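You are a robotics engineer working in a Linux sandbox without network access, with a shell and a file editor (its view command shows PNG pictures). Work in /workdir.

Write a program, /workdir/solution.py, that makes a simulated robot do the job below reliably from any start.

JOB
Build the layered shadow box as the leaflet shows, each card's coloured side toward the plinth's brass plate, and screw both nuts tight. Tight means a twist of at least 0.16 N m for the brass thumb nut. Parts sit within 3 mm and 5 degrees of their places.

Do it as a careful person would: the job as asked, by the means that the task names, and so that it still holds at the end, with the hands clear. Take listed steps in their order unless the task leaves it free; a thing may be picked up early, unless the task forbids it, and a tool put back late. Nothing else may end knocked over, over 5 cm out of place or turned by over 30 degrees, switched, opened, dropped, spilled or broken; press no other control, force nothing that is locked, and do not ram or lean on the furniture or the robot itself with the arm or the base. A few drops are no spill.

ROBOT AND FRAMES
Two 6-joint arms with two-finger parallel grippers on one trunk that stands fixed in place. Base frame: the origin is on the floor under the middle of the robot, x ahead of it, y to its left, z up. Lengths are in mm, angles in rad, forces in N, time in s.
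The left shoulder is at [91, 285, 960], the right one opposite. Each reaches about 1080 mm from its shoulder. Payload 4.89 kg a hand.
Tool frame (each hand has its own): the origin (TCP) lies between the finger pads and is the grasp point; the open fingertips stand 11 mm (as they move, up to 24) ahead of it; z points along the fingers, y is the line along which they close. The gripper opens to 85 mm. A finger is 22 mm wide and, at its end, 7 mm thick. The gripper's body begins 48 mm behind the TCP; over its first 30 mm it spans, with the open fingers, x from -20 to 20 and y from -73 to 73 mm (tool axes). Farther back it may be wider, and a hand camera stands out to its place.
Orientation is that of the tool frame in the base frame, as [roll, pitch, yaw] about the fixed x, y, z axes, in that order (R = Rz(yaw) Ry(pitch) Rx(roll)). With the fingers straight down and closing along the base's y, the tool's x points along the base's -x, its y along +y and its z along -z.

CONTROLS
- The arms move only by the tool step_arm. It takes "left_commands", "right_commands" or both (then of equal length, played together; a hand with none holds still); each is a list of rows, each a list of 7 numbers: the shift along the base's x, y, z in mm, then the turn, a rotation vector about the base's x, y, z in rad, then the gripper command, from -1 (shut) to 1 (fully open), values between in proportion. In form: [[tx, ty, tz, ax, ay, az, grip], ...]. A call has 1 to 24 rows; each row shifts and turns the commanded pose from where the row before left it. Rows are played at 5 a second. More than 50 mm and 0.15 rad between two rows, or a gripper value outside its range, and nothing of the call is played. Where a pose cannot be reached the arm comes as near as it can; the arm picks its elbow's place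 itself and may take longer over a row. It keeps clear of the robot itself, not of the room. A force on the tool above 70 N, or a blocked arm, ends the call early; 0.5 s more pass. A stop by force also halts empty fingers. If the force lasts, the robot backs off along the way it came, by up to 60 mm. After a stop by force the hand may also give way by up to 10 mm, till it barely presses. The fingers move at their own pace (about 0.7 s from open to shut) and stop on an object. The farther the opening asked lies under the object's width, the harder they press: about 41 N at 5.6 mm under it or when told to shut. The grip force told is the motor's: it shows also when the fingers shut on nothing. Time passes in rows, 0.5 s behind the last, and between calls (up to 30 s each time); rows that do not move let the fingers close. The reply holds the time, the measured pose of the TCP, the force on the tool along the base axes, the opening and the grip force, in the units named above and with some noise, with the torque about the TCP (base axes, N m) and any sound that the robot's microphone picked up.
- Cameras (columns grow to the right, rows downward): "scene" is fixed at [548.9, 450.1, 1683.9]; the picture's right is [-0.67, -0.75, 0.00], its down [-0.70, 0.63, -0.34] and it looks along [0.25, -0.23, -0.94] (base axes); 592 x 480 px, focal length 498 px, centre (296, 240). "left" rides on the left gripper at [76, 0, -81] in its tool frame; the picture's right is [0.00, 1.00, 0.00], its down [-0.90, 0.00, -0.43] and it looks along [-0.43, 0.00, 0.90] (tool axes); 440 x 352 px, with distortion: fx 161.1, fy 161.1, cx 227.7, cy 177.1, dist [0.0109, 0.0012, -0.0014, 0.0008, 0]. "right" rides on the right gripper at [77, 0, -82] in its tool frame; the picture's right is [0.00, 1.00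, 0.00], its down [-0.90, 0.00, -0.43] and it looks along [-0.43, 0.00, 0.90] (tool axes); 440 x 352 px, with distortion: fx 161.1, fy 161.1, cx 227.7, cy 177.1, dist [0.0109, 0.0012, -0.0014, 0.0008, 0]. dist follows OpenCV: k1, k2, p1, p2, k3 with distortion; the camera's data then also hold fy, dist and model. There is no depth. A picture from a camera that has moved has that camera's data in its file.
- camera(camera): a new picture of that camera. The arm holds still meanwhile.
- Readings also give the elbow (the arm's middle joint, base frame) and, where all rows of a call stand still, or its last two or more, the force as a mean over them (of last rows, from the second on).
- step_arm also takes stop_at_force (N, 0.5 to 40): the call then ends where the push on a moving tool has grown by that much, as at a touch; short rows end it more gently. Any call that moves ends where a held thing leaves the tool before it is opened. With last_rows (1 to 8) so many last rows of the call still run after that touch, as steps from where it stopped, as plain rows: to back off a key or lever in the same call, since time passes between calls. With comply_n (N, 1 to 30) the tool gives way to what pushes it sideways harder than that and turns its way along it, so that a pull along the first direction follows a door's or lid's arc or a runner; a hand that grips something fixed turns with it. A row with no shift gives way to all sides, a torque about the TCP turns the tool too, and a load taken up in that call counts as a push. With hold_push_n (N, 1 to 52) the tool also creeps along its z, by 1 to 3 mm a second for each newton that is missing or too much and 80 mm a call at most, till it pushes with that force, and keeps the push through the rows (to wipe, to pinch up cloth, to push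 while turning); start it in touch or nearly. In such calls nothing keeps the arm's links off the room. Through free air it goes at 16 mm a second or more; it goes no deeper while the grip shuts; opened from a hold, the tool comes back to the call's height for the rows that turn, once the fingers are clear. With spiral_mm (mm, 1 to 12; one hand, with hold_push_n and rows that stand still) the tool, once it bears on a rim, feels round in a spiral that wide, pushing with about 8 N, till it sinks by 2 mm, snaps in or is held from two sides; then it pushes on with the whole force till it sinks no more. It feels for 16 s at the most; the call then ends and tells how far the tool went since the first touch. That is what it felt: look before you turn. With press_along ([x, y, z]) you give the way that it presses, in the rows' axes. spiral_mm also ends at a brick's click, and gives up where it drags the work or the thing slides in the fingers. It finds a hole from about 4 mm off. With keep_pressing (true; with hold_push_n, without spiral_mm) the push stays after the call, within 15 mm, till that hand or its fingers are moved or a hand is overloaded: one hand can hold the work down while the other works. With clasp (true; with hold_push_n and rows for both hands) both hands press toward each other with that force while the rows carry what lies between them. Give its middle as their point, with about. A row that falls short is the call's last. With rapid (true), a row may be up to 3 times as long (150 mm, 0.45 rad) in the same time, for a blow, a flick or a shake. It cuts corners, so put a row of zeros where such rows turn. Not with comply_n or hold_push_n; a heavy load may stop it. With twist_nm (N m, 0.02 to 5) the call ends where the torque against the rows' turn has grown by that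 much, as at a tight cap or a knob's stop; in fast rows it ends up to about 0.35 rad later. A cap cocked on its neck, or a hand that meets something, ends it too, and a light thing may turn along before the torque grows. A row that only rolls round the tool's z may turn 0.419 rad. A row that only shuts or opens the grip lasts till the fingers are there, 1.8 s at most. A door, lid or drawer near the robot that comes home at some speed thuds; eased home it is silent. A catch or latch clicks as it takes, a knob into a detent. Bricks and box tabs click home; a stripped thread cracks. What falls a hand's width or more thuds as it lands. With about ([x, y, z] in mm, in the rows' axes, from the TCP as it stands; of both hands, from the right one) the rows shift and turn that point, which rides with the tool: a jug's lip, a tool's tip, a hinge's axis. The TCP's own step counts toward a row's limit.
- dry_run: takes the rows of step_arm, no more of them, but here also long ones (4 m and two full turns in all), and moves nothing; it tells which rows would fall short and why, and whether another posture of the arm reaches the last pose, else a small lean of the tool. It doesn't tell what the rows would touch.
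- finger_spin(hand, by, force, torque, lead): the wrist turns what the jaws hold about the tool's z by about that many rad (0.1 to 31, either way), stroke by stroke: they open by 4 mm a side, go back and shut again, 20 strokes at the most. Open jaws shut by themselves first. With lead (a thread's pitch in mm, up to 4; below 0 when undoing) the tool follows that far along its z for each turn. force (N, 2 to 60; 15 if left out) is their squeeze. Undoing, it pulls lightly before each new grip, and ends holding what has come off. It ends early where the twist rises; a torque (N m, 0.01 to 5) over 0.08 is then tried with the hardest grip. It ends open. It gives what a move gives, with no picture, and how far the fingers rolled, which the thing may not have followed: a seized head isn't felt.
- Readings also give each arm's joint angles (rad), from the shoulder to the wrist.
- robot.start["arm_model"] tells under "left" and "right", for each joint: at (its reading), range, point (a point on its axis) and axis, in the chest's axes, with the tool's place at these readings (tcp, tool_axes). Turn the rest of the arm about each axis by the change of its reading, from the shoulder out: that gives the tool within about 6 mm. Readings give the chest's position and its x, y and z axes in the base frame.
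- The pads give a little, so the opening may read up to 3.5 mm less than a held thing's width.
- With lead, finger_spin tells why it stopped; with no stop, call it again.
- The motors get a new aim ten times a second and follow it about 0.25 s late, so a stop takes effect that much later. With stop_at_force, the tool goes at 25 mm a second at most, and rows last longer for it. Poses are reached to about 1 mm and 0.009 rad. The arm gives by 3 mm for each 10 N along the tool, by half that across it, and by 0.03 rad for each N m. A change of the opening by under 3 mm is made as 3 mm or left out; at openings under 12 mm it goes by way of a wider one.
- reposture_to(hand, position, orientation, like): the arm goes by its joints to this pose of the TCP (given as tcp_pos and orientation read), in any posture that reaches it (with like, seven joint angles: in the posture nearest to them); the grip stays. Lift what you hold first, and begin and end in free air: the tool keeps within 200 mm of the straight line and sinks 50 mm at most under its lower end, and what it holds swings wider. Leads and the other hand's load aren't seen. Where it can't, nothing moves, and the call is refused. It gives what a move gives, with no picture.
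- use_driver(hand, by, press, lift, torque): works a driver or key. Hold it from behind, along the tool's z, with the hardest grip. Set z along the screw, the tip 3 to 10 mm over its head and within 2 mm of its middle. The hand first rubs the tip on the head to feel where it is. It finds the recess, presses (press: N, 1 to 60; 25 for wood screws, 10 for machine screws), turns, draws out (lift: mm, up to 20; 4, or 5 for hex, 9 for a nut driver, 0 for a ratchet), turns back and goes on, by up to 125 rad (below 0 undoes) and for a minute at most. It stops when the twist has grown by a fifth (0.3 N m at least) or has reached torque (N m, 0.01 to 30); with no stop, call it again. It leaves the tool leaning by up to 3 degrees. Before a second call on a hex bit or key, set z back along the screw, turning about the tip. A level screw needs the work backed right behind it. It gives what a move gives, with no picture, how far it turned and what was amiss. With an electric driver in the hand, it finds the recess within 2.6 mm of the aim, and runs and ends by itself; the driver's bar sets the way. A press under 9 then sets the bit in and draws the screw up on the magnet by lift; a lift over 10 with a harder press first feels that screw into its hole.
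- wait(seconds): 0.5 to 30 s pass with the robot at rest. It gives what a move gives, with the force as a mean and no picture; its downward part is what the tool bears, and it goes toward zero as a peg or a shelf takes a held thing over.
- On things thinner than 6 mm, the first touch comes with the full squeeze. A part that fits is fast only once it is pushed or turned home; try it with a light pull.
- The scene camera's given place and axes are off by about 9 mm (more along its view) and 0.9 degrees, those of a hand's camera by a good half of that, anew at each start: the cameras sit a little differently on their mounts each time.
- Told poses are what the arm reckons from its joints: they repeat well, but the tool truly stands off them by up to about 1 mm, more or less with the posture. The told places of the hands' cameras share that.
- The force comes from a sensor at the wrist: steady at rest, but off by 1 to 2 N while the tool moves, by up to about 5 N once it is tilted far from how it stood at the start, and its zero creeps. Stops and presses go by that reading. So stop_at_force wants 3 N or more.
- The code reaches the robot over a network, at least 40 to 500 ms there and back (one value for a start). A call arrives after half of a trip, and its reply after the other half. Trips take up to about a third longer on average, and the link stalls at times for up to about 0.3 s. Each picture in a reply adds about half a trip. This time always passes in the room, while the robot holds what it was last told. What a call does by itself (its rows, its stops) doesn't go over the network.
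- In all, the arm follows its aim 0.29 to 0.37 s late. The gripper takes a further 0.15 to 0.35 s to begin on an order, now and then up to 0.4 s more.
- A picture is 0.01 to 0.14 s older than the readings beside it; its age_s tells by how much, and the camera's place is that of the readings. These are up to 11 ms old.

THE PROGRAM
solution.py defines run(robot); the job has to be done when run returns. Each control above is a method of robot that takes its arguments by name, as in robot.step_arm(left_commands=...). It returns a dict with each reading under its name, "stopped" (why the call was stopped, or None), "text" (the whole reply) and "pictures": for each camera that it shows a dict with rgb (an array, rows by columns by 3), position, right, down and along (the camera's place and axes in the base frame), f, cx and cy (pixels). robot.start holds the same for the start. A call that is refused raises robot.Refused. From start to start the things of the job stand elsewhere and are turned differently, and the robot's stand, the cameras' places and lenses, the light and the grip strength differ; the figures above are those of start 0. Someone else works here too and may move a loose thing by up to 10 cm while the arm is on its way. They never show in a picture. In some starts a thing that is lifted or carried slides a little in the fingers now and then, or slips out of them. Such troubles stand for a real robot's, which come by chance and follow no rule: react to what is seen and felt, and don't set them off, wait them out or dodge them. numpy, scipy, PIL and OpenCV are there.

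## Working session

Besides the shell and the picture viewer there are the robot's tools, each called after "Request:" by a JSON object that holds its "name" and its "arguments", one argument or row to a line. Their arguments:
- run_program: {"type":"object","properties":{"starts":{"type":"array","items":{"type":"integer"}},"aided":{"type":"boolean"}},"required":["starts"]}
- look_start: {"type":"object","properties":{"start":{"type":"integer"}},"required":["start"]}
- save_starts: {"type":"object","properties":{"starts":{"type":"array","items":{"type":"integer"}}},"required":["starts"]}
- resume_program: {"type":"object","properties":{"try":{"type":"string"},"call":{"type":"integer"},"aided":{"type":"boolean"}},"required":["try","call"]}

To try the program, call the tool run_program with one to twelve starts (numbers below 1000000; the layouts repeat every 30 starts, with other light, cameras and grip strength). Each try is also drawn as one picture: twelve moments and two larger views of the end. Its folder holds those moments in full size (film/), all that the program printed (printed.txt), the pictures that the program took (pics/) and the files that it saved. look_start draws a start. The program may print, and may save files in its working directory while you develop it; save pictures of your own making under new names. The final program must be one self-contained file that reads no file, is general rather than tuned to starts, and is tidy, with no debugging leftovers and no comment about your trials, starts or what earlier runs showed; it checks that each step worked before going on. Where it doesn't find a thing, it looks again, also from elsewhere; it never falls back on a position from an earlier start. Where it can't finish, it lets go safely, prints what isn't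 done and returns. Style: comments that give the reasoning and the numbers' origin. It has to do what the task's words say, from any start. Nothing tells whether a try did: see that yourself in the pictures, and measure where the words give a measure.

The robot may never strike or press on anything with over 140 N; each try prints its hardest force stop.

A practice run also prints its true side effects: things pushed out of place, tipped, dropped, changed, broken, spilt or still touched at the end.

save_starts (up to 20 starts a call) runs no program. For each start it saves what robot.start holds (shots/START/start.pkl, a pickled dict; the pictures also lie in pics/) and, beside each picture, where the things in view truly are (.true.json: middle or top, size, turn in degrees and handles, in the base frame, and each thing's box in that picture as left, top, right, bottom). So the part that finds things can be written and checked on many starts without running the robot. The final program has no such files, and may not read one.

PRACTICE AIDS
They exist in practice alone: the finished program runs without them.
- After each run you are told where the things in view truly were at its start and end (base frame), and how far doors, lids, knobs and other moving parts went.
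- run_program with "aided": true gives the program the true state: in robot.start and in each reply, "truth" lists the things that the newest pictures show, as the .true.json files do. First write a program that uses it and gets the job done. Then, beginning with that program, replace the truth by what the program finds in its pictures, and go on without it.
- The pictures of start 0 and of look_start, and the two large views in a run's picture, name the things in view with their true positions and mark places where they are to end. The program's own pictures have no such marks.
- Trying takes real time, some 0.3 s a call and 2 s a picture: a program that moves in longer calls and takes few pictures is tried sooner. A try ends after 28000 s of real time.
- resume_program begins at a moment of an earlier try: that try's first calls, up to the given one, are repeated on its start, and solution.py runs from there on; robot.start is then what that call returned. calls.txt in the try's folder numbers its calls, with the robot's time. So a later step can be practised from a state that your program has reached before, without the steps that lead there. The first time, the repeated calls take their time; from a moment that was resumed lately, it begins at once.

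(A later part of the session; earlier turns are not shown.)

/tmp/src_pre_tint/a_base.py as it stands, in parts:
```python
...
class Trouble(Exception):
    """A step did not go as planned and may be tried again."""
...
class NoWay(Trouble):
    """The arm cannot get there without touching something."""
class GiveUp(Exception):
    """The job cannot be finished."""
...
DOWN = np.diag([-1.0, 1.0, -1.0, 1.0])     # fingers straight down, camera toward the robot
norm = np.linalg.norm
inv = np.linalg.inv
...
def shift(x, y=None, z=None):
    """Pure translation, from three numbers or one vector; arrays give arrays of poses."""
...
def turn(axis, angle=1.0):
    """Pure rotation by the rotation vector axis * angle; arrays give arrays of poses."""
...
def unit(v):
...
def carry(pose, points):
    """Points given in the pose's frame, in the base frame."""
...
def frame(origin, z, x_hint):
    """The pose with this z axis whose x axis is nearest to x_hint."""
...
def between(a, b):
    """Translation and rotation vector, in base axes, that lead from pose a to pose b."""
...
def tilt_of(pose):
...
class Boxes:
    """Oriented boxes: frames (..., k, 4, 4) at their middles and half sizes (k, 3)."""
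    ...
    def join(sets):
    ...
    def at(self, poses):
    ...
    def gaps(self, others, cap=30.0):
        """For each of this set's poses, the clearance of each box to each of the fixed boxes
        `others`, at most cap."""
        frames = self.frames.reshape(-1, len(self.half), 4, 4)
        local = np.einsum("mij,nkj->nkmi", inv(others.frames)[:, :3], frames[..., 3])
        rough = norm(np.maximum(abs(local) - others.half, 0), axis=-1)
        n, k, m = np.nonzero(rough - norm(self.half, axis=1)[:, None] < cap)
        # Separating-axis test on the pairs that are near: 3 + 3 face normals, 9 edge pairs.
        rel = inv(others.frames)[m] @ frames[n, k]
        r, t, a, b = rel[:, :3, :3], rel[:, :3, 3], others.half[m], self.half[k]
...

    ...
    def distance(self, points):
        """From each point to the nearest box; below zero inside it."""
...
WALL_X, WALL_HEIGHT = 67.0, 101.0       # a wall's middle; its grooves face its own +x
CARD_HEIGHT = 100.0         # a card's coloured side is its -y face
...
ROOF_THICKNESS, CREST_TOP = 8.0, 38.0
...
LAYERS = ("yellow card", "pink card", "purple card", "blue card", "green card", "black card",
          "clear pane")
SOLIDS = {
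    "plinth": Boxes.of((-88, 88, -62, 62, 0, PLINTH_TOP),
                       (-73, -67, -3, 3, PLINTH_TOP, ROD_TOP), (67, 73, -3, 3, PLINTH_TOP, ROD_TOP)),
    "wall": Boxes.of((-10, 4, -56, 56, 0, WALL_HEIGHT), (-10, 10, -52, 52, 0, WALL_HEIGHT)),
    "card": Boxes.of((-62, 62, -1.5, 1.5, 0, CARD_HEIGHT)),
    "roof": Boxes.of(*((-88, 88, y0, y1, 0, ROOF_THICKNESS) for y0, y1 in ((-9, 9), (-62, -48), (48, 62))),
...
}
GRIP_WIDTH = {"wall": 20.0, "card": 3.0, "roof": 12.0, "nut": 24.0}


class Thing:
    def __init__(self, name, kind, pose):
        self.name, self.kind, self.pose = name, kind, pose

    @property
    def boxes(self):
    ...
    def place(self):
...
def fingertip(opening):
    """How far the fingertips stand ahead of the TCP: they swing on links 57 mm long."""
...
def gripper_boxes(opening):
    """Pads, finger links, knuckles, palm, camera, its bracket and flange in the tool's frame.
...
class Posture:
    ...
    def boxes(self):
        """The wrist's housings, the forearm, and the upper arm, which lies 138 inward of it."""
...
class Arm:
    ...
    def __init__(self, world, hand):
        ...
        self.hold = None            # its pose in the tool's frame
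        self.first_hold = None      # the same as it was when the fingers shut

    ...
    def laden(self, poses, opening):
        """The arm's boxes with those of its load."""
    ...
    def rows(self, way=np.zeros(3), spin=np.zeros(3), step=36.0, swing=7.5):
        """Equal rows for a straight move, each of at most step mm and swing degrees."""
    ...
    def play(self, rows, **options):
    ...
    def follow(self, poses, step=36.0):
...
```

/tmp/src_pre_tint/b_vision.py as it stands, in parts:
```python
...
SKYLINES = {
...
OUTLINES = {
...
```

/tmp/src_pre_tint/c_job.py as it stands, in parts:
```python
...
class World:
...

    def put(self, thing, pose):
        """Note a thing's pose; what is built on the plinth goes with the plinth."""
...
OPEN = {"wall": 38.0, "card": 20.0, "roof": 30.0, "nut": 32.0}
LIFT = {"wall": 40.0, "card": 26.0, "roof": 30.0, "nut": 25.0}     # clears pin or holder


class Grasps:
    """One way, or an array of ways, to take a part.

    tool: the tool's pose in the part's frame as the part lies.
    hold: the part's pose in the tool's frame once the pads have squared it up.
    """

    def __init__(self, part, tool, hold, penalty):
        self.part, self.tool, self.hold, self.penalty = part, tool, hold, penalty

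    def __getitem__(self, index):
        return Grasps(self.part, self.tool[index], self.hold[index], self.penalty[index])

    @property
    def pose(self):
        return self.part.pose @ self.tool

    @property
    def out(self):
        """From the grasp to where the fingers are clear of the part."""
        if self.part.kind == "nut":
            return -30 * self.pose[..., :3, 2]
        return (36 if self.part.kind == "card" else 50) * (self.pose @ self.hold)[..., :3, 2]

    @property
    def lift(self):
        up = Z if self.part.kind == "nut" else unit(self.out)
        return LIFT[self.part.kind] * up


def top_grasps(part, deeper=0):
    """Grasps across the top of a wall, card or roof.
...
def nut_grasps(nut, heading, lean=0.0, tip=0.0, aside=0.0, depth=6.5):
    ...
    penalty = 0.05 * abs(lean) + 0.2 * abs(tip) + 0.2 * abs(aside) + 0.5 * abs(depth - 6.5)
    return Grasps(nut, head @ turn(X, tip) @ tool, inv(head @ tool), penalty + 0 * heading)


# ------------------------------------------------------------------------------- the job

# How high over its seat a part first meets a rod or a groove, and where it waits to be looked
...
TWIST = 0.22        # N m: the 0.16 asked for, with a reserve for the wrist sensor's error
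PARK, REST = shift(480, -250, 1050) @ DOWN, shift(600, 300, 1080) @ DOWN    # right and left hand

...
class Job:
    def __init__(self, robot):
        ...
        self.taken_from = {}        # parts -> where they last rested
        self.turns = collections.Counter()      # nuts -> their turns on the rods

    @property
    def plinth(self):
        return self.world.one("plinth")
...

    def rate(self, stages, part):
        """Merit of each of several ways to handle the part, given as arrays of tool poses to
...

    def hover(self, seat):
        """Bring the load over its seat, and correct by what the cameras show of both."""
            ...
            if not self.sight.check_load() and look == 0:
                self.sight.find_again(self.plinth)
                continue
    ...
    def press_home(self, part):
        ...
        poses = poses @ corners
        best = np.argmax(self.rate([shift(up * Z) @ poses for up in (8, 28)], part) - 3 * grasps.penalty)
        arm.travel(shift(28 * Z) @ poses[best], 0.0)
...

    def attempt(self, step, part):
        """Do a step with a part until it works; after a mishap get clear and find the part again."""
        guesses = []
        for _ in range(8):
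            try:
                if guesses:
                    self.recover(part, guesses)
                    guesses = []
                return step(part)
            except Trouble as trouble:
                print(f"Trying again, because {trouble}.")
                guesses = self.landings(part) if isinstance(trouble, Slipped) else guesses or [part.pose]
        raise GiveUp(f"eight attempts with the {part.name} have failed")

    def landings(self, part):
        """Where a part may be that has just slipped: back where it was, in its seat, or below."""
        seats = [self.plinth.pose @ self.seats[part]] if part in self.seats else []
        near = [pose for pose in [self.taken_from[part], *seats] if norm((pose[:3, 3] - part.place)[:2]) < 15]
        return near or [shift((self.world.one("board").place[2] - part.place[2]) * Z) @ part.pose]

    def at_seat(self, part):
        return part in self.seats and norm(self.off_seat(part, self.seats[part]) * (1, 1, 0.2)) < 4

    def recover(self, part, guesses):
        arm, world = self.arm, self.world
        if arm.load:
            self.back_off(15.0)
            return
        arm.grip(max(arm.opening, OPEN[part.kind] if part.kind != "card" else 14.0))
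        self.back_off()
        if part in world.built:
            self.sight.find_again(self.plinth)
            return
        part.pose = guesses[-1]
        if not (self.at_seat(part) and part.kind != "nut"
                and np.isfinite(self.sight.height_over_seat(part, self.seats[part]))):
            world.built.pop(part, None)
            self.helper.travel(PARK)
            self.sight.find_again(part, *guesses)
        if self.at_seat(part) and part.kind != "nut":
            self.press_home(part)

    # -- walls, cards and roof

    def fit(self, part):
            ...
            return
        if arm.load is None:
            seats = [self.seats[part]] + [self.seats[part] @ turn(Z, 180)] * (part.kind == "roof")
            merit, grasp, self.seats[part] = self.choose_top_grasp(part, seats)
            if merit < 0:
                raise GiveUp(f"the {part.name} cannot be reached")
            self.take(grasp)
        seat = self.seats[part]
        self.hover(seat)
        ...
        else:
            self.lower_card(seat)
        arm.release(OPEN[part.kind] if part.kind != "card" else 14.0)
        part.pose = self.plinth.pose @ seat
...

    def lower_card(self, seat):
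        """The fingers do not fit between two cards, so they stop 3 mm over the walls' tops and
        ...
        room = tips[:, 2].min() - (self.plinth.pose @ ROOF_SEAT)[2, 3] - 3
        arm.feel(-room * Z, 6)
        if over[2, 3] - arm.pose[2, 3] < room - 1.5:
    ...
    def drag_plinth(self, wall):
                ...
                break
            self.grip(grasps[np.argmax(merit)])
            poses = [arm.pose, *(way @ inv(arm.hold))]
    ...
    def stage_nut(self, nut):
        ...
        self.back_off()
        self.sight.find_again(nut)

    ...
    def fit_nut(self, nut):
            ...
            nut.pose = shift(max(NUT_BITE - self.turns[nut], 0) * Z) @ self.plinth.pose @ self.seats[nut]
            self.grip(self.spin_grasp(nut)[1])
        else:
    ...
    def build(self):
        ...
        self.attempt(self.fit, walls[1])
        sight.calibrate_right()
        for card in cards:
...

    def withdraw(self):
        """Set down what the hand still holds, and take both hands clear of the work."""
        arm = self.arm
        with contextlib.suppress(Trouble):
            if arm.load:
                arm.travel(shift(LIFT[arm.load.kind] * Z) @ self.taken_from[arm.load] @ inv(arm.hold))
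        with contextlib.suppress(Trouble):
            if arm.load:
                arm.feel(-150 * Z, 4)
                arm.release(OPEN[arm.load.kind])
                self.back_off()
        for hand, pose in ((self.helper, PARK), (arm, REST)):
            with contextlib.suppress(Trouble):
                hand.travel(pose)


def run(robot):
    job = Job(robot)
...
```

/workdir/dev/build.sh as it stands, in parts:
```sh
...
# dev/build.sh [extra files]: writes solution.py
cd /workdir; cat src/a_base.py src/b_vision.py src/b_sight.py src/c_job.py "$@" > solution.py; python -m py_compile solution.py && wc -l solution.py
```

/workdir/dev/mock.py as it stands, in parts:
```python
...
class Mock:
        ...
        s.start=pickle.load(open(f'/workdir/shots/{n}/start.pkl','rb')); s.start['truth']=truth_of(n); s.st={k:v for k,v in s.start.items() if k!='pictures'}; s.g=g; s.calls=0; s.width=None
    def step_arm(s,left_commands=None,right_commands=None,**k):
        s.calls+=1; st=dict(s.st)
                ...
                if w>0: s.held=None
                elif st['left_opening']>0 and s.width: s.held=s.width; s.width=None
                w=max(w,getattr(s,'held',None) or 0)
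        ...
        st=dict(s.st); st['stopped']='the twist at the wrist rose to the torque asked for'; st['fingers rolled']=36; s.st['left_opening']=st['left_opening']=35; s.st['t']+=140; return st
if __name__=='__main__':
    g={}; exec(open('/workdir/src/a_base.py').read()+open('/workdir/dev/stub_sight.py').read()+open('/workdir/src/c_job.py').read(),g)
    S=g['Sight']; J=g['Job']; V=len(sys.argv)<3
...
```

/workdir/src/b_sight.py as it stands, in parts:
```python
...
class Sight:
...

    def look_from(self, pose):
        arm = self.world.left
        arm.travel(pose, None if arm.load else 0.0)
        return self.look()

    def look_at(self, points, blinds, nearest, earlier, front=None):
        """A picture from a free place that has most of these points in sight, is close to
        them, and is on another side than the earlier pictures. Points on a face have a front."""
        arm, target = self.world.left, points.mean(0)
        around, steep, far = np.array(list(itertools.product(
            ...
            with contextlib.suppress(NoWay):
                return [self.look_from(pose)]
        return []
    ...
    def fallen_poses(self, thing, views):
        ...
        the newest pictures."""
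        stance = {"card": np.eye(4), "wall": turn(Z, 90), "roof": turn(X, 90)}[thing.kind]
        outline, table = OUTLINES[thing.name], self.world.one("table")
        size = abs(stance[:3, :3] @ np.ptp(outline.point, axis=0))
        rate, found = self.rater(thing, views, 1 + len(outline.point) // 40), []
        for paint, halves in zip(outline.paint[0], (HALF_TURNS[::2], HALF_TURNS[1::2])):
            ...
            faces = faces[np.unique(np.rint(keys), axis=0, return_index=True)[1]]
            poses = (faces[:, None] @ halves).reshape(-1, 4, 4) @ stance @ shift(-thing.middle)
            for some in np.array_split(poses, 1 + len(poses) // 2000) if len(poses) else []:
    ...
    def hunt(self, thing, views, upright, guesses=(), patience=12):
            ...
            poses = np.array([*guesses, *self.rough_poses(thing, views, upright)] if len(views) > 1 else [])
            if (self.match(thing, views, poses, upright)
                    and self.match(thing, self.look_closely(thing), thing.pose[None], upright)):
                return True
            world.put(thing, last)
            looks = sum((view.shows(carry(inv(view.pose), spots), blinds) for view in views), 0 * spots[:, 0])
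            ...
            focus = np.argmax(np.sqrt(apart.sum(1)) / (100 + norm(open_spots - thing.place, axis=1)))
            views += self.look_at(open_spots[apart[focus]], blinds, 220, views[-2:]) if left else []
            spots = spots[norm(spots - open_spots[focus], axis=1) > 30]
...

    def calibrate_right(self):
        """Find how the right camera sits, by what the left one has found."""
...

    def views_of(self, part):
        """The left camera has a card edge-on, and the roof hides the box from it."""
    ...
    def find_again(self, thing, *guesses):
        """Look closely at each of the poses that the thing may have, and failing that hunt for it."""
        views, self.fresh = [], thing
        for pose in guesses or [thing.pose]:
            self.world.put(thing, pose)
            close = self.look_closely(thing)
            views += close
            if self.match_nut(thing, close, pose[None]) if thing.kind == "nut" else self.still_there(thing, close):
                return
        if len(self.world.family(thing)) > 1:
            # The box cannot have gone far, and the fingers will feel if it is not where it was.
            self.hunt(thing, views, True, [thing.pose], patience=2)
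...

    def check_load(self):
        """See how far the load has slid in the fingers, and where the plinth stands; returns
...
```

```bash
cd /workdir; python - <<'EOF'
def sub(s,a,b,n=1):
    assert s.count(a)>=1,a
    assert n!=1 or s.count(a)==1,('many',a)
    return s.replace(a,b)
p='src/a_base.py'; s=open(p).read()
s=sub(s,'''        """For each of this set's poses, the clearance of each box to each of the fixed boxes
        `others`, at most cap."""
        frames = self.frames.reshape(-1, len(self.half), 4, 4)
        local = np.einsum("mij,nkj->nkmi", inv(others.frames)[:, :3], frames[..., 3])
''','''        """For each of this set's poses, the clearance of each box to each of the other boxes,
        at most cap. Those have one pose, or as many as this set."""
        frames = self.frames.reshape(-1, len(self.half), 4, 4)
        back = np.broadcast_to(inv(others.frames), (len(frames), len(others.half), 4, 4))
        local = np.einsum("nmij,nkj->nkmi", back[..., :3, :], frames[..., 3], optimize=True)
''')
s=sub(s,"rel = inv(others.frames)[m] @ frames[n, k]","rel = back[n, m] @ frames[n, k]")
s=sub(s,'''GRIP_WIDTH = {"wall": 20.0, "card": 3.0, "roof": 12.0, "nut": 24.0}
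''','''GRIP_WIDTH = {"wall": 20.0, "card": 3.0, "roof": 12.0, "nut": 24.0}

# The flat parts as slabs: a frame in the middle with y across the large faces, and the size.
SLABS = {"card": (shift(0, 0, CARD_HEIGHT / 2), (124, 3, CARD_HEIGHT)),
         "wall": (shift(0, 0, WALL_HEIGHT / 2) @ turn(Z, 90), (104, 20, WALL_HEIGHT)),
         "roof": (shift(0, 0, ROOF_THICKNESS / 2) @ turn(X, 90), (176, ROOF_THICKNESS, 124))}
''')
s=sub(s,"        self.first_hold = None      # the same as it was when the fingers shut","        self.first_hold = None      # the same before any sliding; None for a makeshift hold")
open(p,'w').write(s)

p='src/b_sight.py'; s=open(p).read()
s=sub(s,'''    def look_from(self, pose):
        arm = self.world.left
        arm.travel(pose, None if arm.load else 0.0)
        return self.look()

    def look_at(self, points, blinds, nearest, earlier, front=None):''','''    def look_from(self, pose, hand="left"):
        arm = getattr(self.world, hand)
        arm.travel(pose, None if arm.load else 0.0)
        return self.look(hand)

    def look_at(self, points, blinds, nearest, earlier, front=None, hand="left"):''')
s=sub(s,"arm, target = self.world.left, points.mean(0)","arm, target = getattr(self.world, hand), points.mean(0)")
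s=sub(s,"return [self.look_from(pose)]","return [self.look_from(pose, hand)]")
s=sub(s,'''        stance = {"card": np.eye(4), "wall": turn(Z, 90), "roof": turn(X, 90)}[thing.kind]
        outline, table = OUTLINES[thing.name], self.world.one("table")
        size = abs(stance[:3, :3] @ np.ptp(outline.point, axis=0))
''','''        outline, table, slab = OUTLINES[thing.name], self.world.one("table"), SLABS[thing.kind][0]
        size = np.ptp(carry(inv(slab), outline.point), axis=0)
''')
s=sub(s,".reshape(-1, 4, 4) @ stance @ shift(-thing.middle)",".reshape(-1, 4, 4) @ inv(slab)")
s=sub(s,'''            if (self.match(thing, views, poses, upright)
                    and self.match(thing, self.look_closely(thing), thing.pose[None], upright)):
                return True
''','''            if self.match(thing, views, poses, upright):
                close = self.look_closely(thing)
                if self.match(thing, close, thing.pose[None], upright):
                    return True
                views += close
''')
s=sub(s,"views += self.look_at(open_spots[apart[focus]], blinds, 220, views[-2:]) if left else []",
 '''# A large part that is lost may stick up anywhere, so the hand keeps its distance.
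            nearest = 220 if thing.kind == "nut" else 320
            views += self.look_at(open_spots[apart[focus]], blinds, nearest, views[-2:]) if left else []''')
s=sub(s,'''        """Look closely at each of the poses that the thing may have, and failing that hunt for it."""
        views, self.fresh = [], thing
        for pose in guesses or [thing.pose]:
            self.world.put(thing, pose)
            close = self.look_closely(thing)
            views += close
            if self.match_nut(thing, close, pose[None]) if thing.kind == "nut" else self.still_there(thing, close):
                return
''','''        """Look closely at each of the poses that the thing may have, and failing that hunt for it."""
        views, self.fresh = [], thing
        for pose in guesses:
            self.world.put(thing, pose)
            close = self.look_closely(thing)
            views += close
            lying = thing.kind == "nut" or self.world.astray(thing)
            if self.match(thing, close, pose[None], False) if lying else self.still_there(thing, close):
                return
''')
s=sub(s,'''    def check_load(self):''','''    def measure_hold(self):
        """See with the right camera how a part sits in the left hand, whichever way that is."""
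        arm, views = self.world.left, []
        part = arm.load
        points = carry(part.pose, OUTLINES[part.name].point[::3])
        face = -(part.pose @ SLABS[part.kind][0])[:3, 1]
        fingers = gripper_boxes(arm.opening).at(arm.pose)
        for _ in range(2):
            views += self.look_at(points, Boxes.join([self.blinds(part), fingers]), 230, views,
                                  face * np.sign(face[2] + 0.6), "right")
        tips = arm.pose @ shift(fingertip(0) * Z)
        swung = tips @ turn(Y, np.arange(-40, 41, 8)) @ inv(tips) @ part.pose
        if not self.match(part, views, swung, False):
            part.pose = arm.pose @ arm.hold
            raise Trouble(f"it cannot be seen how the {part.name} sits in the fingers")
        arm.hold = inv(arm.pose) @ part.pose

    def check_load(self):''')
open(p,'w').write(s)

p='src/c_job.py'; s=open(p).read()
s=sub(s,'''    def put(self, thing, pose):''','''    def astray(self, part):
        """Whether a wall, a card or the roof neither stands on the board nor is built in."""
        return part.kind in SLABS and part not in self.built and (
            tilt_of(part.pose) > 7 or abs(part.place[2] - self.one("board").place[2]) > 5)

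    def put(self, thing, pose):''')
a=s.index('class Grasps:'); b=s.index('def top_grasps(')
s=s[:a]+'''class Grasps:
    """One way, or an array of ways, to take a part.

    tool: the tool's pose in the part's frame as the part lies.
    hold: the part's pose in the tool's frame once the pads have squared it up.
    width: how thick the part is there, if it is not taken across its top.
    """

    def __init__(self, part, tool, hold, penalty, width=None):
        self.part, self.tool, self.hold, self.penalty = part, tool, hold, penalty
        self.by_top, self.width = width is None, width or GRIP_WIDTH[part.kind]
        self.opening = OPEN[part.kind] * (1 if self.by_top or part.kind == "nut" else 1.2)

    def __getitem__(self, index):
        return Grasps(self.part, self.tool[index], self.hold[index], self.penalty[index],
                      None if self.by_top else self.width)

    @property
    def pose(self):
        return self.part.pose @ self.tool

    @property
    def over(self):
        """The tool's pose in the part's frame with the fingers just clear of the part."""
        if not self.by_top:
            return self.tool @ shift(-30 * Z)
        return self.tool @ self.hold @ shift((36 if self.part.kind == "card" else 50) * Z) @ inv(self.hold)


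'''+s[b:]
s=sub(s,"inv(head @ tool), penalty + 0 * heading)","inv(head @ tool), penalty + 0 * heading, GRIP_WIDTH[\"nut\"])")
s=sub(s,'''# ------------------------------------------------------------------------------- the job
''','''def edge_grasps(part, edge, side, offset, lean, tip=0.0, aside=0.0, depth=16.0):
    """Grasps across a slab's faces at one of its edges, numbered round from the top.

    Where there is little room under the edge, the tool is tipped about it, so that one finger
    slips under it like a shovel. `offset` along the edge and `aside` between the pads are
    shares of the room that there is.
    """
    slab, (width, thickness, height) = SLABS[part.kind]
    edge, side = np.floor(edge), np.floor(side)
    along, out = np.where(edge % 2, height, width) / 2, np.where(edge % 2, width, height) / 2
    rim = slab @ turn(Y, 90 * edge) @ shift(offset * (along - 8), 0, out) @ turn(Y, lean) @ turn(Z, 180 * side) @ DOWN
    corner, tool = shift(0, np.sign(tip) * thickness / 2, 0), shift(0, 0, depth - fingertip(thickness))
    tipped = corner @ turn(X, -tip) @ inv(corner) @ shift(0, aside * (1.2 * OPEN[part.kind] - thickness) / 2, 0)
    penalty = 0.2 * abs(tip) + 0.08 * abs(lean) + 2 * abs(aside) + 0.6 * (16 - depth) + 5 * (edge > 0)
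    return Grasps(part, rim @ tipped @ tool, inv(rim @ tool), penalty, thickness)


def bar_grasps(card, face, side, offset, lean, depth):
    """Grasps across the bar over a card's window, from either face, with one finger in the window."""
    tool = (shift(offset, 0, CARD_HEIGHT - 6) @ turn(X, 90 + 180 * np.floor(face)) @ turn(Z, 180 * np.floor(side))
            @ turn(Y, lean) @ DOWN @ shift(0, 0, depth - fingertip(12)))
    return Grasps(card, tool, inv(tool), 12 + 0.1 * abs(lean) + 0.05 * abs(offset) + (8 - depth), 12.0)


def search(rate, limits, dice):
    """The best (merit, numbers) within these limits. In a tight place the free grasps are few,
    so they are drawn at random, again and again around the best so far."""
    low, high = np.array(limits, float).T
    numbers = dice.uniform(low, high, (4000, len(low)))
    for spread in (0.12, 0.09, 0.06, 0.04, 0.03, 0.02, 0.01, 0.0):
        merit = rate(*numbers.T)
        elite = numbers[np.argsort(-merit)[:25]]
        around = np.repeat(elite, 16, axis=0)
        around += spread * (high - low) * dice.normal(size=around.shape) * (dice.random(around.shape) < 0.7)
        numbers = np.vstack([elite, np.clip(around, low, high - 1e-6)])
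    return merit.max(), elite[0]


# ------------------------------------------------------------------------------- the job
''')
s=sub(s,"PARK, REST = shift(480, -250, 1050) @ DOWN, shift(600, 300, 1080) @ DOWN    # right and left hand",
 '''PARK = {"left": shift(500, 370, 1080) @ DOWN, "right": shift(480, -250, 1050) @ DOWN}''')
s=s.replace("self.helper.travel(PARK)","self.park(self.helper)")
s=sub(s,'''        self.turns = collections.Counter()      # nuts -> their turns on the rods
''','''        self.turns = collections.Counter()      # nuts -> their turns on the rods
        self.misses = []            # tool poses at which a grasp has failed
        self.dice = np.random.default_rng(0)
''')
a=s.index('    def rate(self, stages, part):'); b=s.index('    def hover(self, seat):')
s=s[:a]+'''    def rate(self, stages, opening, *ignored):
        """Merit of each of several ways for the left hand, given as arrays of tool poses to
        pass. It is below zero for a way that touches something or is out of reach, and the
        lower the worse, so that a search can climb out."""
        spare = np.min([self.arm.spare(poses) for poses in stages], axis=0)
        gap = np.full(len(spare), -30.0)
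        fixed = self.world.obstacles(self.arm, *ignored)
        near = np.flatnonzero(spare > -30)
        for k in range(0, len(near), 200):
            some = near[k:k + 200]
            gap[some] = np.min([self.arm.boxes(poses[some], opening).gap(fixed, 10.0)
                                for poses in stages], axis=0)
        fault = np.minimum(gap - 1.0, 0) + 0.5 * np.minimum(spare, 0)
        ease = 30 + 2 * np.minimum(gap, 3) + 0.5 * gap + 0.35 * np.minimum(spare, 25)
        return np.where(fault < 0, fault, ease)

    def lift(self, grasps):
        """The way that frees the gripped part; one that lies astray may be deep in the box."""
        if self.world.astray(grasps.part):
            return 130 * Z
        return LIFT[grasps.part.kind] * ((grasps.pose @ grasps.hold)[..., :3, 2] if grasps.by_top else Z)

    def rate_taking(self, grasps):
        part, poses = grasps.part, grasps.pose
        merit = self.rate([poses, part.pose @ grasps.over, shift(self.lift(grasps)) @ poses], grasps.opening, part)
        merit = np.where(merit > 0, np.maximum(merit - grasps.penalty, 0.01 * merit), merit)
        for miss in self.misses:
            merit[(merit > 0) & (norm((poses - miss) * (40, 40, 40, 1), axis=(1, 2)) < 16)] *= 0.6
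        return merit

    def rate_hovering(self, part, holds, seat):
        return self.rate([shift(HOVER[part.kind] * Z) @ self.plinth.pose @ seat @ inv(holds)], OPEN[part.kind], part)

    def choose_top_grasp(self, part, seats):
        """The best (merit, grasp, seat) for moving a wall, card or roof to one of the seats."""
        grasps = top_grasps(part)
        taking = self.rate_taking(grasps)
        options = []
        for seat in seats:
            merit = both(taking, self.rate_hovering(part, grasps.hold, seat))
            options.append((merit.max(), grasps[np.argmax(merit)], seat))
        return max(options, key=first)

    def choose_any_grasp(self, part):
        """The best (merit, grasp) for just picking up a wall, card or roof, however it lies."""
        def rate_edges(*numbers):
            grasps = edge_grasps(part, *numbers)
            clear = gripper_boxes(grasps.opening).at(grasps.tool).gap(SOLIDS[part.kind], 3.0)
            return both(self.rate_taking(grasps), 2 * (clear - 1))

        # Tipped by more than 55 degrees, the pads would push the part out.
        limits = (0, 4), (0, 2), (-1, 1), (-50, 50), (-55, 55), (-1, 1), (6, 16)
        merit, numbers = search(rate_edges, limits, self.dice)
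        options = [(merit, edge_grasps(part, *numbers))]
        if part.name in SKYLINES:
            merit, numbers = search(lambda *numbers: self.rate_taking(bar_grasps(part, *numbers)),
                                    ((0, 2), (0, 2), (-36, 36), (-35, 35), (0.4, 8)), self.dice)
            options.append((merit, bar_grasps(part, *numbers)))
        return max(options, key=first)

    def choose_nut_grasp(self, nut, rests):
        """The best (merit, grasp, rest) for moving a nut to one of the resting poses."""
        def rate_setting(holds):
            return np.array([self.rate([shift(up * Z) @ rest @ inv(holds) for up in (1, 30)], OPEN["nut"], nut)
                             for rest in rests])

        def rate(*numbers):
            grasps = nut_grasps(nut, *numbers)
            taking, setting = self.rate_taking(grasps), np.full(len(numbers[0]), -100.0)
            some = np.argsort(-taking)[:150]
            setting[some] = rate_setting(grasps.hold[some]).max(0)
            return both(taking, setting)

        merit, numbers = search(rate, ((-20, 380), (-170, 170), (-15, 15), (-6, 6), (2, 7.5)), self.dice)
        grasp = nut_grasps(nut, *numbers)
        return merit, grasp, rests[np.argmax(rate_setting(grasp.hold[None]))]

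    # -- taking and setting down

    def park(self, arm):
        arm.travel(PARK[arm.hand])

    def grip(self, arm, grasp):
        """Grip the part, after a last look at one that has been out of sight for long."""
        part = grasp.part
        arm.travel(part.pose @ grasp.over, grasp.opening)
        if not self.world.astray(part) and not self.sight.confirm(part):
            raise Trouble(f"the {part.name} is not where it was")
        arm.settle(part.pose @ grasp.over, fingertip(grasp.width) * Z)
        self.misses.append(grasp.pose)
        way = between(part.pose @ grasp.over, grasp.pose)[0]
        if arm.feel(way, 6) and between(arm.pose, grasp.pose)[0] @ unit(way) > 2:
            raise Trouble(f"the fingers met something on their way to the {part.name}")
        arm.grip(0.0)
        # A part that the pads have to tip holds them apart until it is lifted.
        if not -2 < arm.opening - grasp.width < 2 + 0.35 * tilt_of(grasp.tool @ grasp.hold):
            raise Trouble(f"the fingers closed to {arm.opening:.1f} mm on the {part.name}")
        self.misses.pop()
        arm.load, arm.hold = part, grasp.hold
        arm.first_hold = None if self.world.astray(part) else grasp.hold

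    def take(self, grasp):
        self.grip(self.arm, grasp)
        self.taken_from[grasp.part], lift = grasp.part.pose, self.lift(grasp)
        if self.arm.play(self.arm.rows(lift, step=10.0) + self.arm.rows(), stop_at_force=25):
            raise Trouble(f"the {grasp.part.name} is caught on something")

'''+s[b:]
s=sub(s,"for up in (8, 28)], part) - 3 * grasps.penalty)","for up in (8, 28)], 12.0, part) - 3 * grasps.penalty)")
s=s.replace("self.sight.find_again(self.plinth)","self.sight.find_again(self.plinth, self.plinth.pose)")
s=sub(s,"self.sight.find_again(nut)","self.sight.find_again(nut, rest)")
s=sub(s,"self.grip(grasps[np.argmax(merit)])","self.grip(arm, grasps[np.argmax(merit)])")
s=sub(s,"self.grip(self.spin_grasp(nut)[1])","self.grip(arm, self.spin_grasp(nut)[1])")
a=s.index('    def attempt(self, step, part):'); b=s.index('    # -- walls, cards and roof')
s=s[:a]+'''    def attempt(self, step, part):
        """Do a step with a part until it works; after a mishap get clear and find the part again."""
        guesses = None
        for _ in range(10):
            try:
                if guesses is not None:
                    self.recover(part, guesses)
                    guesses = None
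                return step(part)
            except Slipped as trouble:
                print(f"Looking for it, because {trouble}.")
                guesses = self.landings(part)
            except Trouble as trouble:
                print(f"Trying again, because {trouble}.")
                guesses = [part.pose] if guesses is None else guesses
        raise GiveUp(f"ten attempts with the {part.name} have failed")

    def landings(self, part):
        """Where a part may be that has just slipped: back where it was, or in its seat. Of the
        parts that fall from elsewhere, only a nut stays about as it comes down."""
        seats = [self.plinth.pose @ self.seats[part]] if part in self.seats else []
        near = [pose for pose in [self.taken_from[part], *seats] if norm((pose[:3, 3] - part.place)[:2]) < 15
                and part.place[2] - pose[2, 3] < HOVER[part.kind] + 20]
        part.pose = shift((self.world.one("board").place[2] - part.place[2]) * Z) @ part.pose
        return near or [part.pose] * (part.kind == "nut")

    def at_seat(self, part):
        return (part in self.seats and tilt_of(part.pose) < 7
                and norm(self.off_seat(part, self.seats[part]) * (1, 1, 0.2)) < 4)

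    def recover(self, part, guesses):
        arm, world = self.arm, self.world
        if arm.load or self.helper.load:
            self.back_off(15.0)
            return
        arm.grip(max(arm.opening, OPEN[part.kind] if part.kind != "card" else 14.0))
        self.back_off()
        if part in world.built:
            self.sight.find_again(self.plinth, self.plinth.pose)
            return
        part.pose = guesses[-1] if guesses else part.pose
        if not (self.at_seat(part) and part.kind != "nut"
                and np.isfinite(self.sight.height_over_seat(part, self.seats[part]))):
            world.built.pop(part, None)
            self.park(self.helper)
            self.sight.find_again(part, *guesses)
        if self.at_seat(part) and part.kind != "nut":
            self.press_home(part)

    # -- changing the hold

    def hand_over(self, giver, taker, grasps):
        """Pass the load to the other hand, over the front of the board, by one of these grasps."""
        world, dice, part = self.world, self.dice, giver.load
        self.park(taker)
        # The robot keeps its hands about 40 mm apart.
        giving = gripper_boxes(grasps.opening).at(inv(giver.hold))
        room = gripper_boxes(grasps.opening).at(grasps.tool).gap(giving, 60.0)
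        grasps = grasps[dice.choice(np.flatnonzero(room >= min(room.max(), 48)), 20000)]
        poses = world.one("board").pose @ shift(dice.uniform((-140, -190, 170), (-60, 0, 290), (20000, 3)))
        poses[:, :3, :3] = Rotation.from_quat(dice.normal(size=(20000, 4))).as_matrix()
        poses = poses @ shift(-part.middle)
        giving = poses @ inv(giver.hold)
        stages = {giver: (giving, giving @ shift(-40 * Z)), taker: (poses @ grasps.tool, poses @ grasps.over)}
        merit = np.min([arm.spare(stage) for arm in stages for stage in stages[arm]], axis=0)
        merit = np.where(merit > 8, merit.clip(0, 30) - grasps.penalty
                         - 8 * sum(stages[arm][0][:, 2, 2] for arm in stages), -np.inf)
        best = np.argsort(-merit)[:min(300, np.isfinite(merit).sum())]
        things = self.sight.blinds(part)
        free = ((giver.laden(giving[best], grasps.opening).gap(world.obstacles(giver, part)) > 25)
                & np.all([taker.boxes(stage[best], grasps.opening).gap(things) > 20 for stage in stages[taker]], axis=0)
                & (taker.boxes(stages[taker][0][best], grasps.opening).gap(giver.boxes(giving[best]), 60.0) > 44))
        if not free.any():
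            raise Trouble(f"there is no room to pass the {part.name} from hand to hand")
        choice = dice.choice(best[free][:3])
        giver.travel(giving[choice])
        try:
            self.grip(taker, grasps[choice])
        except Trouble:
            taker.grip(grasps.opening)
            taker.follow([part.pose @ grasps[choice].over], step=15.0)
            raise
        giver.release(grasps.opening)
        giver.follow([giver.pose @ shift(-40 * Z)], step=15.0)

    def show(self, part):
        """Hold the part's front toward the right arm, and let its camera measure the hold."""
        arm = self.arm
        self.park(self.helper)
        poses = self.world.one("board").pose @ shift(-100, -40, 290) @ turn(Z, np.arange(0, 360, 20)) @ DOWN
        facing = (poses @ arm.hold @ SLABS[part.kind][0])[:, :3, 1] @ (0.6, 0.8, 0)
        arm.travel(poses[np.argmax(both(self.rate([poses], OPEN[part.kind], part), 30 + 30 * facing))])
        self.sight.measure_hold()
        self.park(self.helper)

    def regrasp(self, part):
        """Change a makeshift hold for one by the part's top, with the right hand's help."""
        arm, helper = self.arm, self.helper
        self.park(arm) if helper.load else self.show(part)
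        while not self.holds_top(part):
            if not helper.load:
                edge, side, offset, lean = np.array(list(itertools.product(
                    range(4), (0, 1), np.arange(-0.8, 0.9, 0.2), (-30, 0, 30)))).T
                grasps = edge_grasps(part, edge, side, offset, lean)
                # The right hand has to leave room for the left one at the top.
                left = gripper_boxes(OPEN[part.kind]).at(self.fitting_grasps(part).tool)
                self.hand_over(arm, helper, grasps[np.array([
                    left.gap(gripper_boxes(grasps.opening).at(tool), 60.0).max() > 50 for tool in grasps.tool])])
            self.hand_over(helper, arm, self.fitting_grasps(part))
            self.show(part)

    def fitting_grasps(self, part):
        grasps = top_grasps(part)
        return grasps[self.rate_hovering(part, grasps.hold, self.seats[part]) > 0]

    def holds_top(self, part):
        """Whether the left hand holds the part so that it can be fitted. If so, the hold that was
        seen is squared up, as the pads have squared up the part."""
        arm = self.arm
        if not arm.load:
            return False
        top = top_grasps(part)
        tool = inv(arm.hold)
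        across = top.tool[0, :3, 1] * (1, 1, 0)
        across = unit(across.round())
        tips = carry(tool, fingertip(0) * Z)
        if abs(tool[:3, 1] @ across) < 0.95 or tool[2, 2] > -0.55 or tips[2] < carry(top.tool[0], fingertip(0) * Z)[2] - 14:
            return False
        flat = 1 - abs(across)
        hold = inv(frame(tool[:3, 3] * flat, tool[:3, 2] * flat, tool[:3, 0] * flat))
        if self.rate_hovering(part, hold[None], self.seats[part])[0] < 0:
            return False
        arm.hold = arm.first_hold = hold
        return True

'''+s[b:]
s=sub(s,'''        if arm.load is None:
            seats = [self.seats[part]] + [self.seats[part] @ turn(Z, 180)] * (part.kind == "roof")
            merit, grasp, self.seats[part] = self.choose_top_grasp(part, seats)
            if merit < 0:
                raise GiveUp(f"the {part.name} cannot be reached")
            self.take(grasp)
''','''        if not (arm.load or self.helper.load):
            seats = [self.seats[part]] + [self.seats[part] @ turn(Z, 180)] * (part.kind == "roof")
            merit, grasp, self.seats[part] = self.choose_top_grasp(part, seats)
            if merit < 0:
                self.park(self.helper)
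                merit, grasp = self.choose_any_grasp(part)
            if merit < -1:
                raise GiveUp(f"the {part.name} lies where the fingers cannot get at it")
            self.take(grasp)
        if not arm.load or arm.first_hold is None:
            self.regrasp(part)
''')
a=s.index('    def withdraw(self):'); b=s.index('def run(robot):')
s=s[:a]+'''    def withdraw(self):
        """Set down what a hand still holds, and take both hands clear of the work."""
        arm = self.arm
        with contextlib.suppress(Trouble):
            if arm.load:
                arm.travel(shift(LIFT[arm.load.kind] * Z) @ self.taken_from[arm.load] @ inv(arm.hold))
        for hand in (self.helper, arm):
            with contextlib.suppress(Trouble):
                if hand.load:
                    hand.feel(-300 * Z, 4)
                    hand.release(OPEN[hand.load.kind])
                    hand.follow([hand.pose @ shift(-30 * Z)], step=15.0)
            with contextlib.suppress(Trouble):
                self.park(hand)


'''+s[b:]
open(p,'w').write(s)
EOF
grep -n "\.out\b\|\.lift\b\|find_again\|REST" src/*.py
```

```text
src/a_base.py:177:ROOF_THICKNESS, CREST_TOP = 8.0, 38.0
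src/a_base.py:193:                     (-26, 26, -6, 6, ROOF_THICKNESS, CREST_TOP)),
src/b_sight.py:548:    def find_again(self, thing, *guesses):
src/b_vision.py:492:        return shift(0, 0, self.lift(poses)) @ poses
src/b_vision.py:497:        sink = self.lift(poses) - np.min([self.lift(poses @ tip) for tip in tips], axis=0)
src/c_job.py:105:        "roof": (0, CREST_TOP - 12, 11, 20, (0,), (0,))}[part.kind]
src/c_job.py:238:        merit = self.rate([poses, part.pose @ grasps.over, shift(self.lift(grasps)) @ poses], grasps.opening, part)
src/c_job.py:317:        self.taken_from[grasp.part], lift = grasp.part.pose, self.lift(grasp)
src/c_job.py:331:                self.sight.find_again(self.plinth, self.plinth.pose)
src/c_job.py:376:                                "roof": (0, 0, CREST_TOP)}[part.kind])
src/c_job.py:430:            self.sight.find_again(self.plinth, self.plinth.pose)
src/c_job.py:437:            self.sight.find_again(part, *guesses)
src/c_job.py:638:            self.sight.find_again(self.plinth, self.plinth.pose)
src/c_job.py:685:        self.sight.find_again(nut, rest)
```

```bash
cd /workdir; cat > dev/ed.py <<'EOF'
def sub(s,a,b):
    assert s.count(a)==1,(s.count(a),a)
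    return s.replace(a,b)
def cut(s,a,b,new):
    i=s.index(a); j=s.index(b,i); return s[:i]+new+s[j:]
class F:
    def __init__(s,n): s.p=f'/workdir/src/{n}.py'; s.s=open(s.p).read()
    def sub(s,a,b): s.s=sub(s.s,a,b); return s
    def cut(s,a,b,new): s.s=cut(s.s,a,b,new); return s
    def __enter__(s): return s
    def __exit__(s,t,*a):
        if t is None: open(s.p,'w').write(s.s)
EOF
python - <<'EOF'
exec(open('/workdir/dev/ed.py').read())
with F('b_sight') as f:
    f.cut('    def calibrate_right(self):','    def views_of(','''    def calibrate_right(self, views):
        """Find how the right camera sat for these pictures, by what the left one has found."""
        world, camera = self.world, views[0].camera
        white, fits = camera.white, []
        things = [thing for thing in world.things if thing.kind != "nut" and thing is not world.left.load]
        for guess in range(5):
            camera.pose, camera.white = nudge(min(guess, 1) * MOUNT_SLACK * self.dice.normal(size=6)), white
            self.balance(views)
            fit(views, things, {(camera,): MOUNT_SLACK}, world.things, (8, 6, 4, 3, 2, 1.5))
            self.balance(views)
            fits.append((self.support(things, views), camera.pose, camera.white))
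        _, camera.pose, camera.white = max(fits, key=first)

''')
    f.sub('''        tips = arm.pose @ shift(fingertip(0) * Z)
''','''        if not views:
            raise NoWay("the right camera has no place to look from")
        # The arm's small errors differ from those at its post, so these pictures get their own fit.
        views[0].camera = views[-1].camera = Camera()
        self.calibrate_right(views)
        tips = arm.pose @ shift(fingertip(0) * Z)
''')
with F('c_job') as f:
    f.sub("sight.calibrate_right()","sight.calibrate_right([sight.watch()])")
    f.sub("        arm.first_hold = None if self.world.astray(part) else grasp.hold","""        proper = part.kind == "nut" or grasp.by_top and not self.world.astray(part)
        arm.first_hold = grasp.hold if proper else None""")
    f.sub("        if not -2 < arm.opening - grasp.width < 2 + 0.35 * tilt_of(grasp.tool @ grasp.hold):",
     """        tip = norm(between(grasp.tool, inv(grasp.hold))[1])
        if not -2 < arm.opening - grasp.width < 2 + 0.35 * tip:""")
    f.cut('    def rate_hovering(','    def choose_top_grasp(','''    def rate_fitting(self, part, holds, seat):
        over = shift(HOVER[part.kind] * Z) @ self.plinth.pose @ seat @ inv(holds)
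        merit = self.rate([over], OPEN[part.kind], part)
        if part.kind != "card":
            return merit
        lowered = shift(0, 0, -self.room_under(over)) @ over
        return both(merit, np.minimum(self.rate([lowered], AJAR["card"], part), 0))

    def room_under(self, poses):
        """The fingers do not fit between two cards, so they may sink to 3 mm over the walls' tops."""
        tips = (poses @ shift(fingertip(0) * Z))[..., 2, 3] - 11 * abs(poses[..., 2, 0])
        return tips - (self.plinth.pose @ ROOF_SEAT)[2, 3] - 3

''')
    f.s=f.s.replace('rate_hovering','rate_fitting')
    f.sub('''LIFT = {''','''AJAR = {**OPEN, "card": 14.0}           # for letting go between other parts
LIFT = {''')
    f.sub('arm.grip(max(arm.opening, OPEN[part.kind] if part.kind != "card" else 14.0))','arm.grip(max(arm.opening, AJAR[part.kind]))')
    f.sub('arm.release(OPEN[part.kind] if part.kind != "card" else 14.0)','arm.release(AJAR[part.kind])')
    f.cut('    def lower_card(self, seat):','        arm.feel(-room * Z, 6)','''    def lower_card(self):
        """Lower the card as far as the fingers may go; it slides the last bit down its grooves."""
        arm, over = self.arm, self.arm.pose
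        room = self.room_under(over)
''')
    f.sub('self.lower_card(seat)','self.lower_card()')
    f.cut('    def regrasp(self, part):','    # -- walls, cards and roof','''    def fitting_grasps(self, part):
        grasps = top_grasps(part)
        return grasps[self.rate_fitting(part, grasps.hold, self.seats[part]) > 0]

    def helping_grasps(self, part):
        """Grasps for the right hand that leave room for the left one at the part's top."""
        grasps = edge_grasps(part, *np.array(list(itertools.product(
            range(4), (0, 1), np.linspace(-0.8, 0.8, 7), (-30, 0, 30)))).T)
        fingers = gripper_boxes(grasps.opening)
        left = fingers.at(self.fitting_grasps(part).tool)
        return grasps[np.array([left.gap(fingers.at(tool), 60.0).max() > 50 for tool in grasps.tool])]

    def regrasp(self, part):
        """Measure a makeshift hold. If the part cannot be fitted by it, the right hand takes the
        part, and the left one takes it back by its top."""
        arm, helper = self.arm, self.helper
        for _ in range(3):
            if helper.load:
                self.hand_over(helper, arm, self.fitting_grasps(part))
            self.show(part)
            # The pads lie flat on the part's faces, which tells more than the pictures do.
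            tool, top = inv(arm.hold), top_grasps(part).tool[0]
            flat = 1 - abs(top[:3, 1].round())
            hold = inv(frame(*(flat * tool[:3, k] for k in (3, 2, 0))))
            lower = ((top - tool) @ shift(fingertip(0) * Z))[2, 3]
            if (max(map(norm, between(hold, arm.hold))) < 8 and tilt_of(tool) > 120 and lower < 16
                    and self.rate_fitting(part, hold[None], self.seats[part])[0] > 0):
                arm.hold = arm.first_hold = hold
                return
            self.hand_over(arm, helper, self.helping_grasps(part))
        raise Trouble(f"the {part.name} is still not held by its top")

''')
EOF
cat > dev/mockfall.py <<'EOF'
"""kinematic test of picking up the fallen parts of dev/fall_truth.pkl"""
exec(open('/workdir/dev/falls.py').read())
from mock import Mock
T=pickle.load(open('/workdir/dev/fall_truth.pkl','rb'))
class M(Mock):
    def __init__(s,st): s.start=s.st=dict(st); s.calls=0; s.width=None; s.hold={}
    def step_arm(s,**k):
        before=dict(s.st); st=Mock.step_arm(s,**k); st['stopped']=None
        for h in('left','right'):
            if h+'_commands' in k:
                w=42.5*(k[h+'_commands'][-1][6]+1)
                if w>0: s.hold[h]=0
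                elif before[h+'_opening']>0 and s.next: s.hold[h]=s.next.pop()
                st[h+'_opening']=max(w,s.hold.get(h,0))
        return st
def case(S,p,vs,label):
    w0=S.world; rb=M(w0.readings); rb.next=[]; J=Job(rb); w=J.world; w.things=w0.things; w.built=w0.built
    J.seats={p:card_seat(LAYERS.index(p.name)) if p.kind=='card' else wall_seat(1) if p.kind=='wall' else ROOF_SEAT}
    S=J.sight; S.look=lambda hand='left':type('V',(),{'pose':getattr(w,hand).pose@CAMERA})()
    S.calibrate_right=lambda v:print(f'[{len(v)} views]',end=''); S.match=lambda *a:True; S.confirm=S.check_load=lambda *a:True; S.height_over_seat=lambda *a:0
    g=J.grip
    def grip(arm,gr):
        st=arm.settle
        def settle(*a): st(*a); rb.next=[gr.width]
        arm.settle=settle; g(arm,gr); del arm.settle
        print(f' {arm.hand}:{"top" if gr.by_top else gr.width} z{arm.pose[:3,2].round(1)}',end='')
    J.grip=grip; t=time.time(); t0=rb.st['t']; print(label,end='')
    try: J.fit(p); print(' OK',end='')
    except (Trouble,GiveUp) as e: print(' FAIL',e,end='')
    print(f' sim {rb.st["t"]-t0:.0f} cpu {time.time()-t:.0f}')
if __name__=='__main__':
    for c in fall_cases():
        if (c[0],c[1]) not in T: continue
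        S,p,vs=load_fall(c); p.pose=T[c[0],c[1]]; case(S,p,vs,f'{c[0][-7:]} {c[2]}')
EOF
python dev/mockfall.py
```

```text
_start0 green card left:12.0 z[-0.  0. -1.][2 views] right:3 z[ 0.5  0.6 -0.6] left:top z[-0.5 -0.6 -0.7][2 views] OK sim 96 cpu 7
start10 pink card left:top z[ 0.   0.1 -1. ][2 views] OK sim 37 cpu 1
start12 yellow card left:3 z[ 0.1  0.5 -0.8][2 views] OK sim 39 cpu 2
start14 yellow card left:top z[-0.2  0.  -1. ][2 views] OK sim 38 cpu 1
start14 pink card left:3 z[ 0.2  0.6 -0.8][2 views] right:3 z[ 0.7  0.7 -0.2] left:top z[-0.7 -0.3 -0.7][2 views] OK sim 89 cpu 7
start19 wall FAIL the wall lies where the fingers cannot get at it sim 1 cpu 1
_start2 yellow card left:top z[-0.1 -0.4 -0.9][2 views] OK sim 37 cpu 1
_start2 pink card FAIL the pink card lies where the fingers cannot get at it sim 1 cpu 3
start20 pink card left:3 z[-0.1 -0.4 -0.9][2 views] OK sim 39 cpu 3
_start5 yellow card left:top z[ 0. -0. -1.] OK sim 23 cpu 0
_start5 pink card left:top z[-0.1  0.  -1. ] OK sim 23 cpu 0
_start8 yellow card left:3 z[ 0.9 -0.4 -0.2][2 views] right:3 z[ 0.8  0.2 -0.6] left:top z[-0.3 -0.7 -0.7][2 views] OK sim 93 cpu 6
```

```bash
cd /workdir; cat > /tmp/p2.py <<'EOF'
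__name__='x'
exec(open('/workdir/dev/mockfall.py').read())
c=fall_cases()[5]; S,p,vs=load_fall(c); p.pose=T[c[0],c[1]]
w0=S.world; rb=M(w0.readings); J=Job(rb); w=J.world; w.things=w0.things; w.built=w0.built
print(p.pose)
for op in (38,44,50):
  OPEN['wall']=op
  for k in range(4):
    m,g=J.choose_any_grasp(p); print(op,round(m,1),g.pose[:3,2],g.pose[:3,3],g.penalty.round())
EOF
python /tmp/p2.py
```

```text
[[  0.23   0.22   0.95 733.81]
 [ -0.04   0.98  -0.21 336.64]
 [ -0.97   0.01   0.23 766.95]
 [  0.     0.     0.     1.  ]]
38 -1.7 [-0.42 -0.31 -0.86] [827.82 319.25 803.18] 19.0
38 -0.7 [-0.41 -0.27 -0.87] [829.3 330.2 803.6] 20.0
38 17.2 [-0.41 -0.2  -0.89] [832.36 349.4  803.6 ] 19.0
38 12.5 [-0.23 -0.47 -0.85] [759.38 382.18 785.62] 25.0
44 24.6 [-0.34  0.15 -0.93] [835.53 358.45 802.58] 18.0
44 24.6 [-0.37  0.13 -0.92] [834.81 356.7  802.87] 17.0
44 25.7 [-0.39  0.17 -0.91] [830.2  360.56 804.08] 17.0
44 19.9 [-0.22 -0.43 -0.87] [757.4  381.36 785.5 ] 26.0
50 23.6 [-0.34 -0.34 -0.88] [825.77 327.36 804.91] 21.0
50 31.4 [-0.3   0.25 -0.92] [825.92 363.64 803.75] 18.0
50 25.4 [-0.3  -0.32 -0.9 ] [827.13 334.25 804.19] 21.0
50 28.2 [-0.34  0.15 -0.93] [834.53 359.1  802.9 ] 18.0
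```

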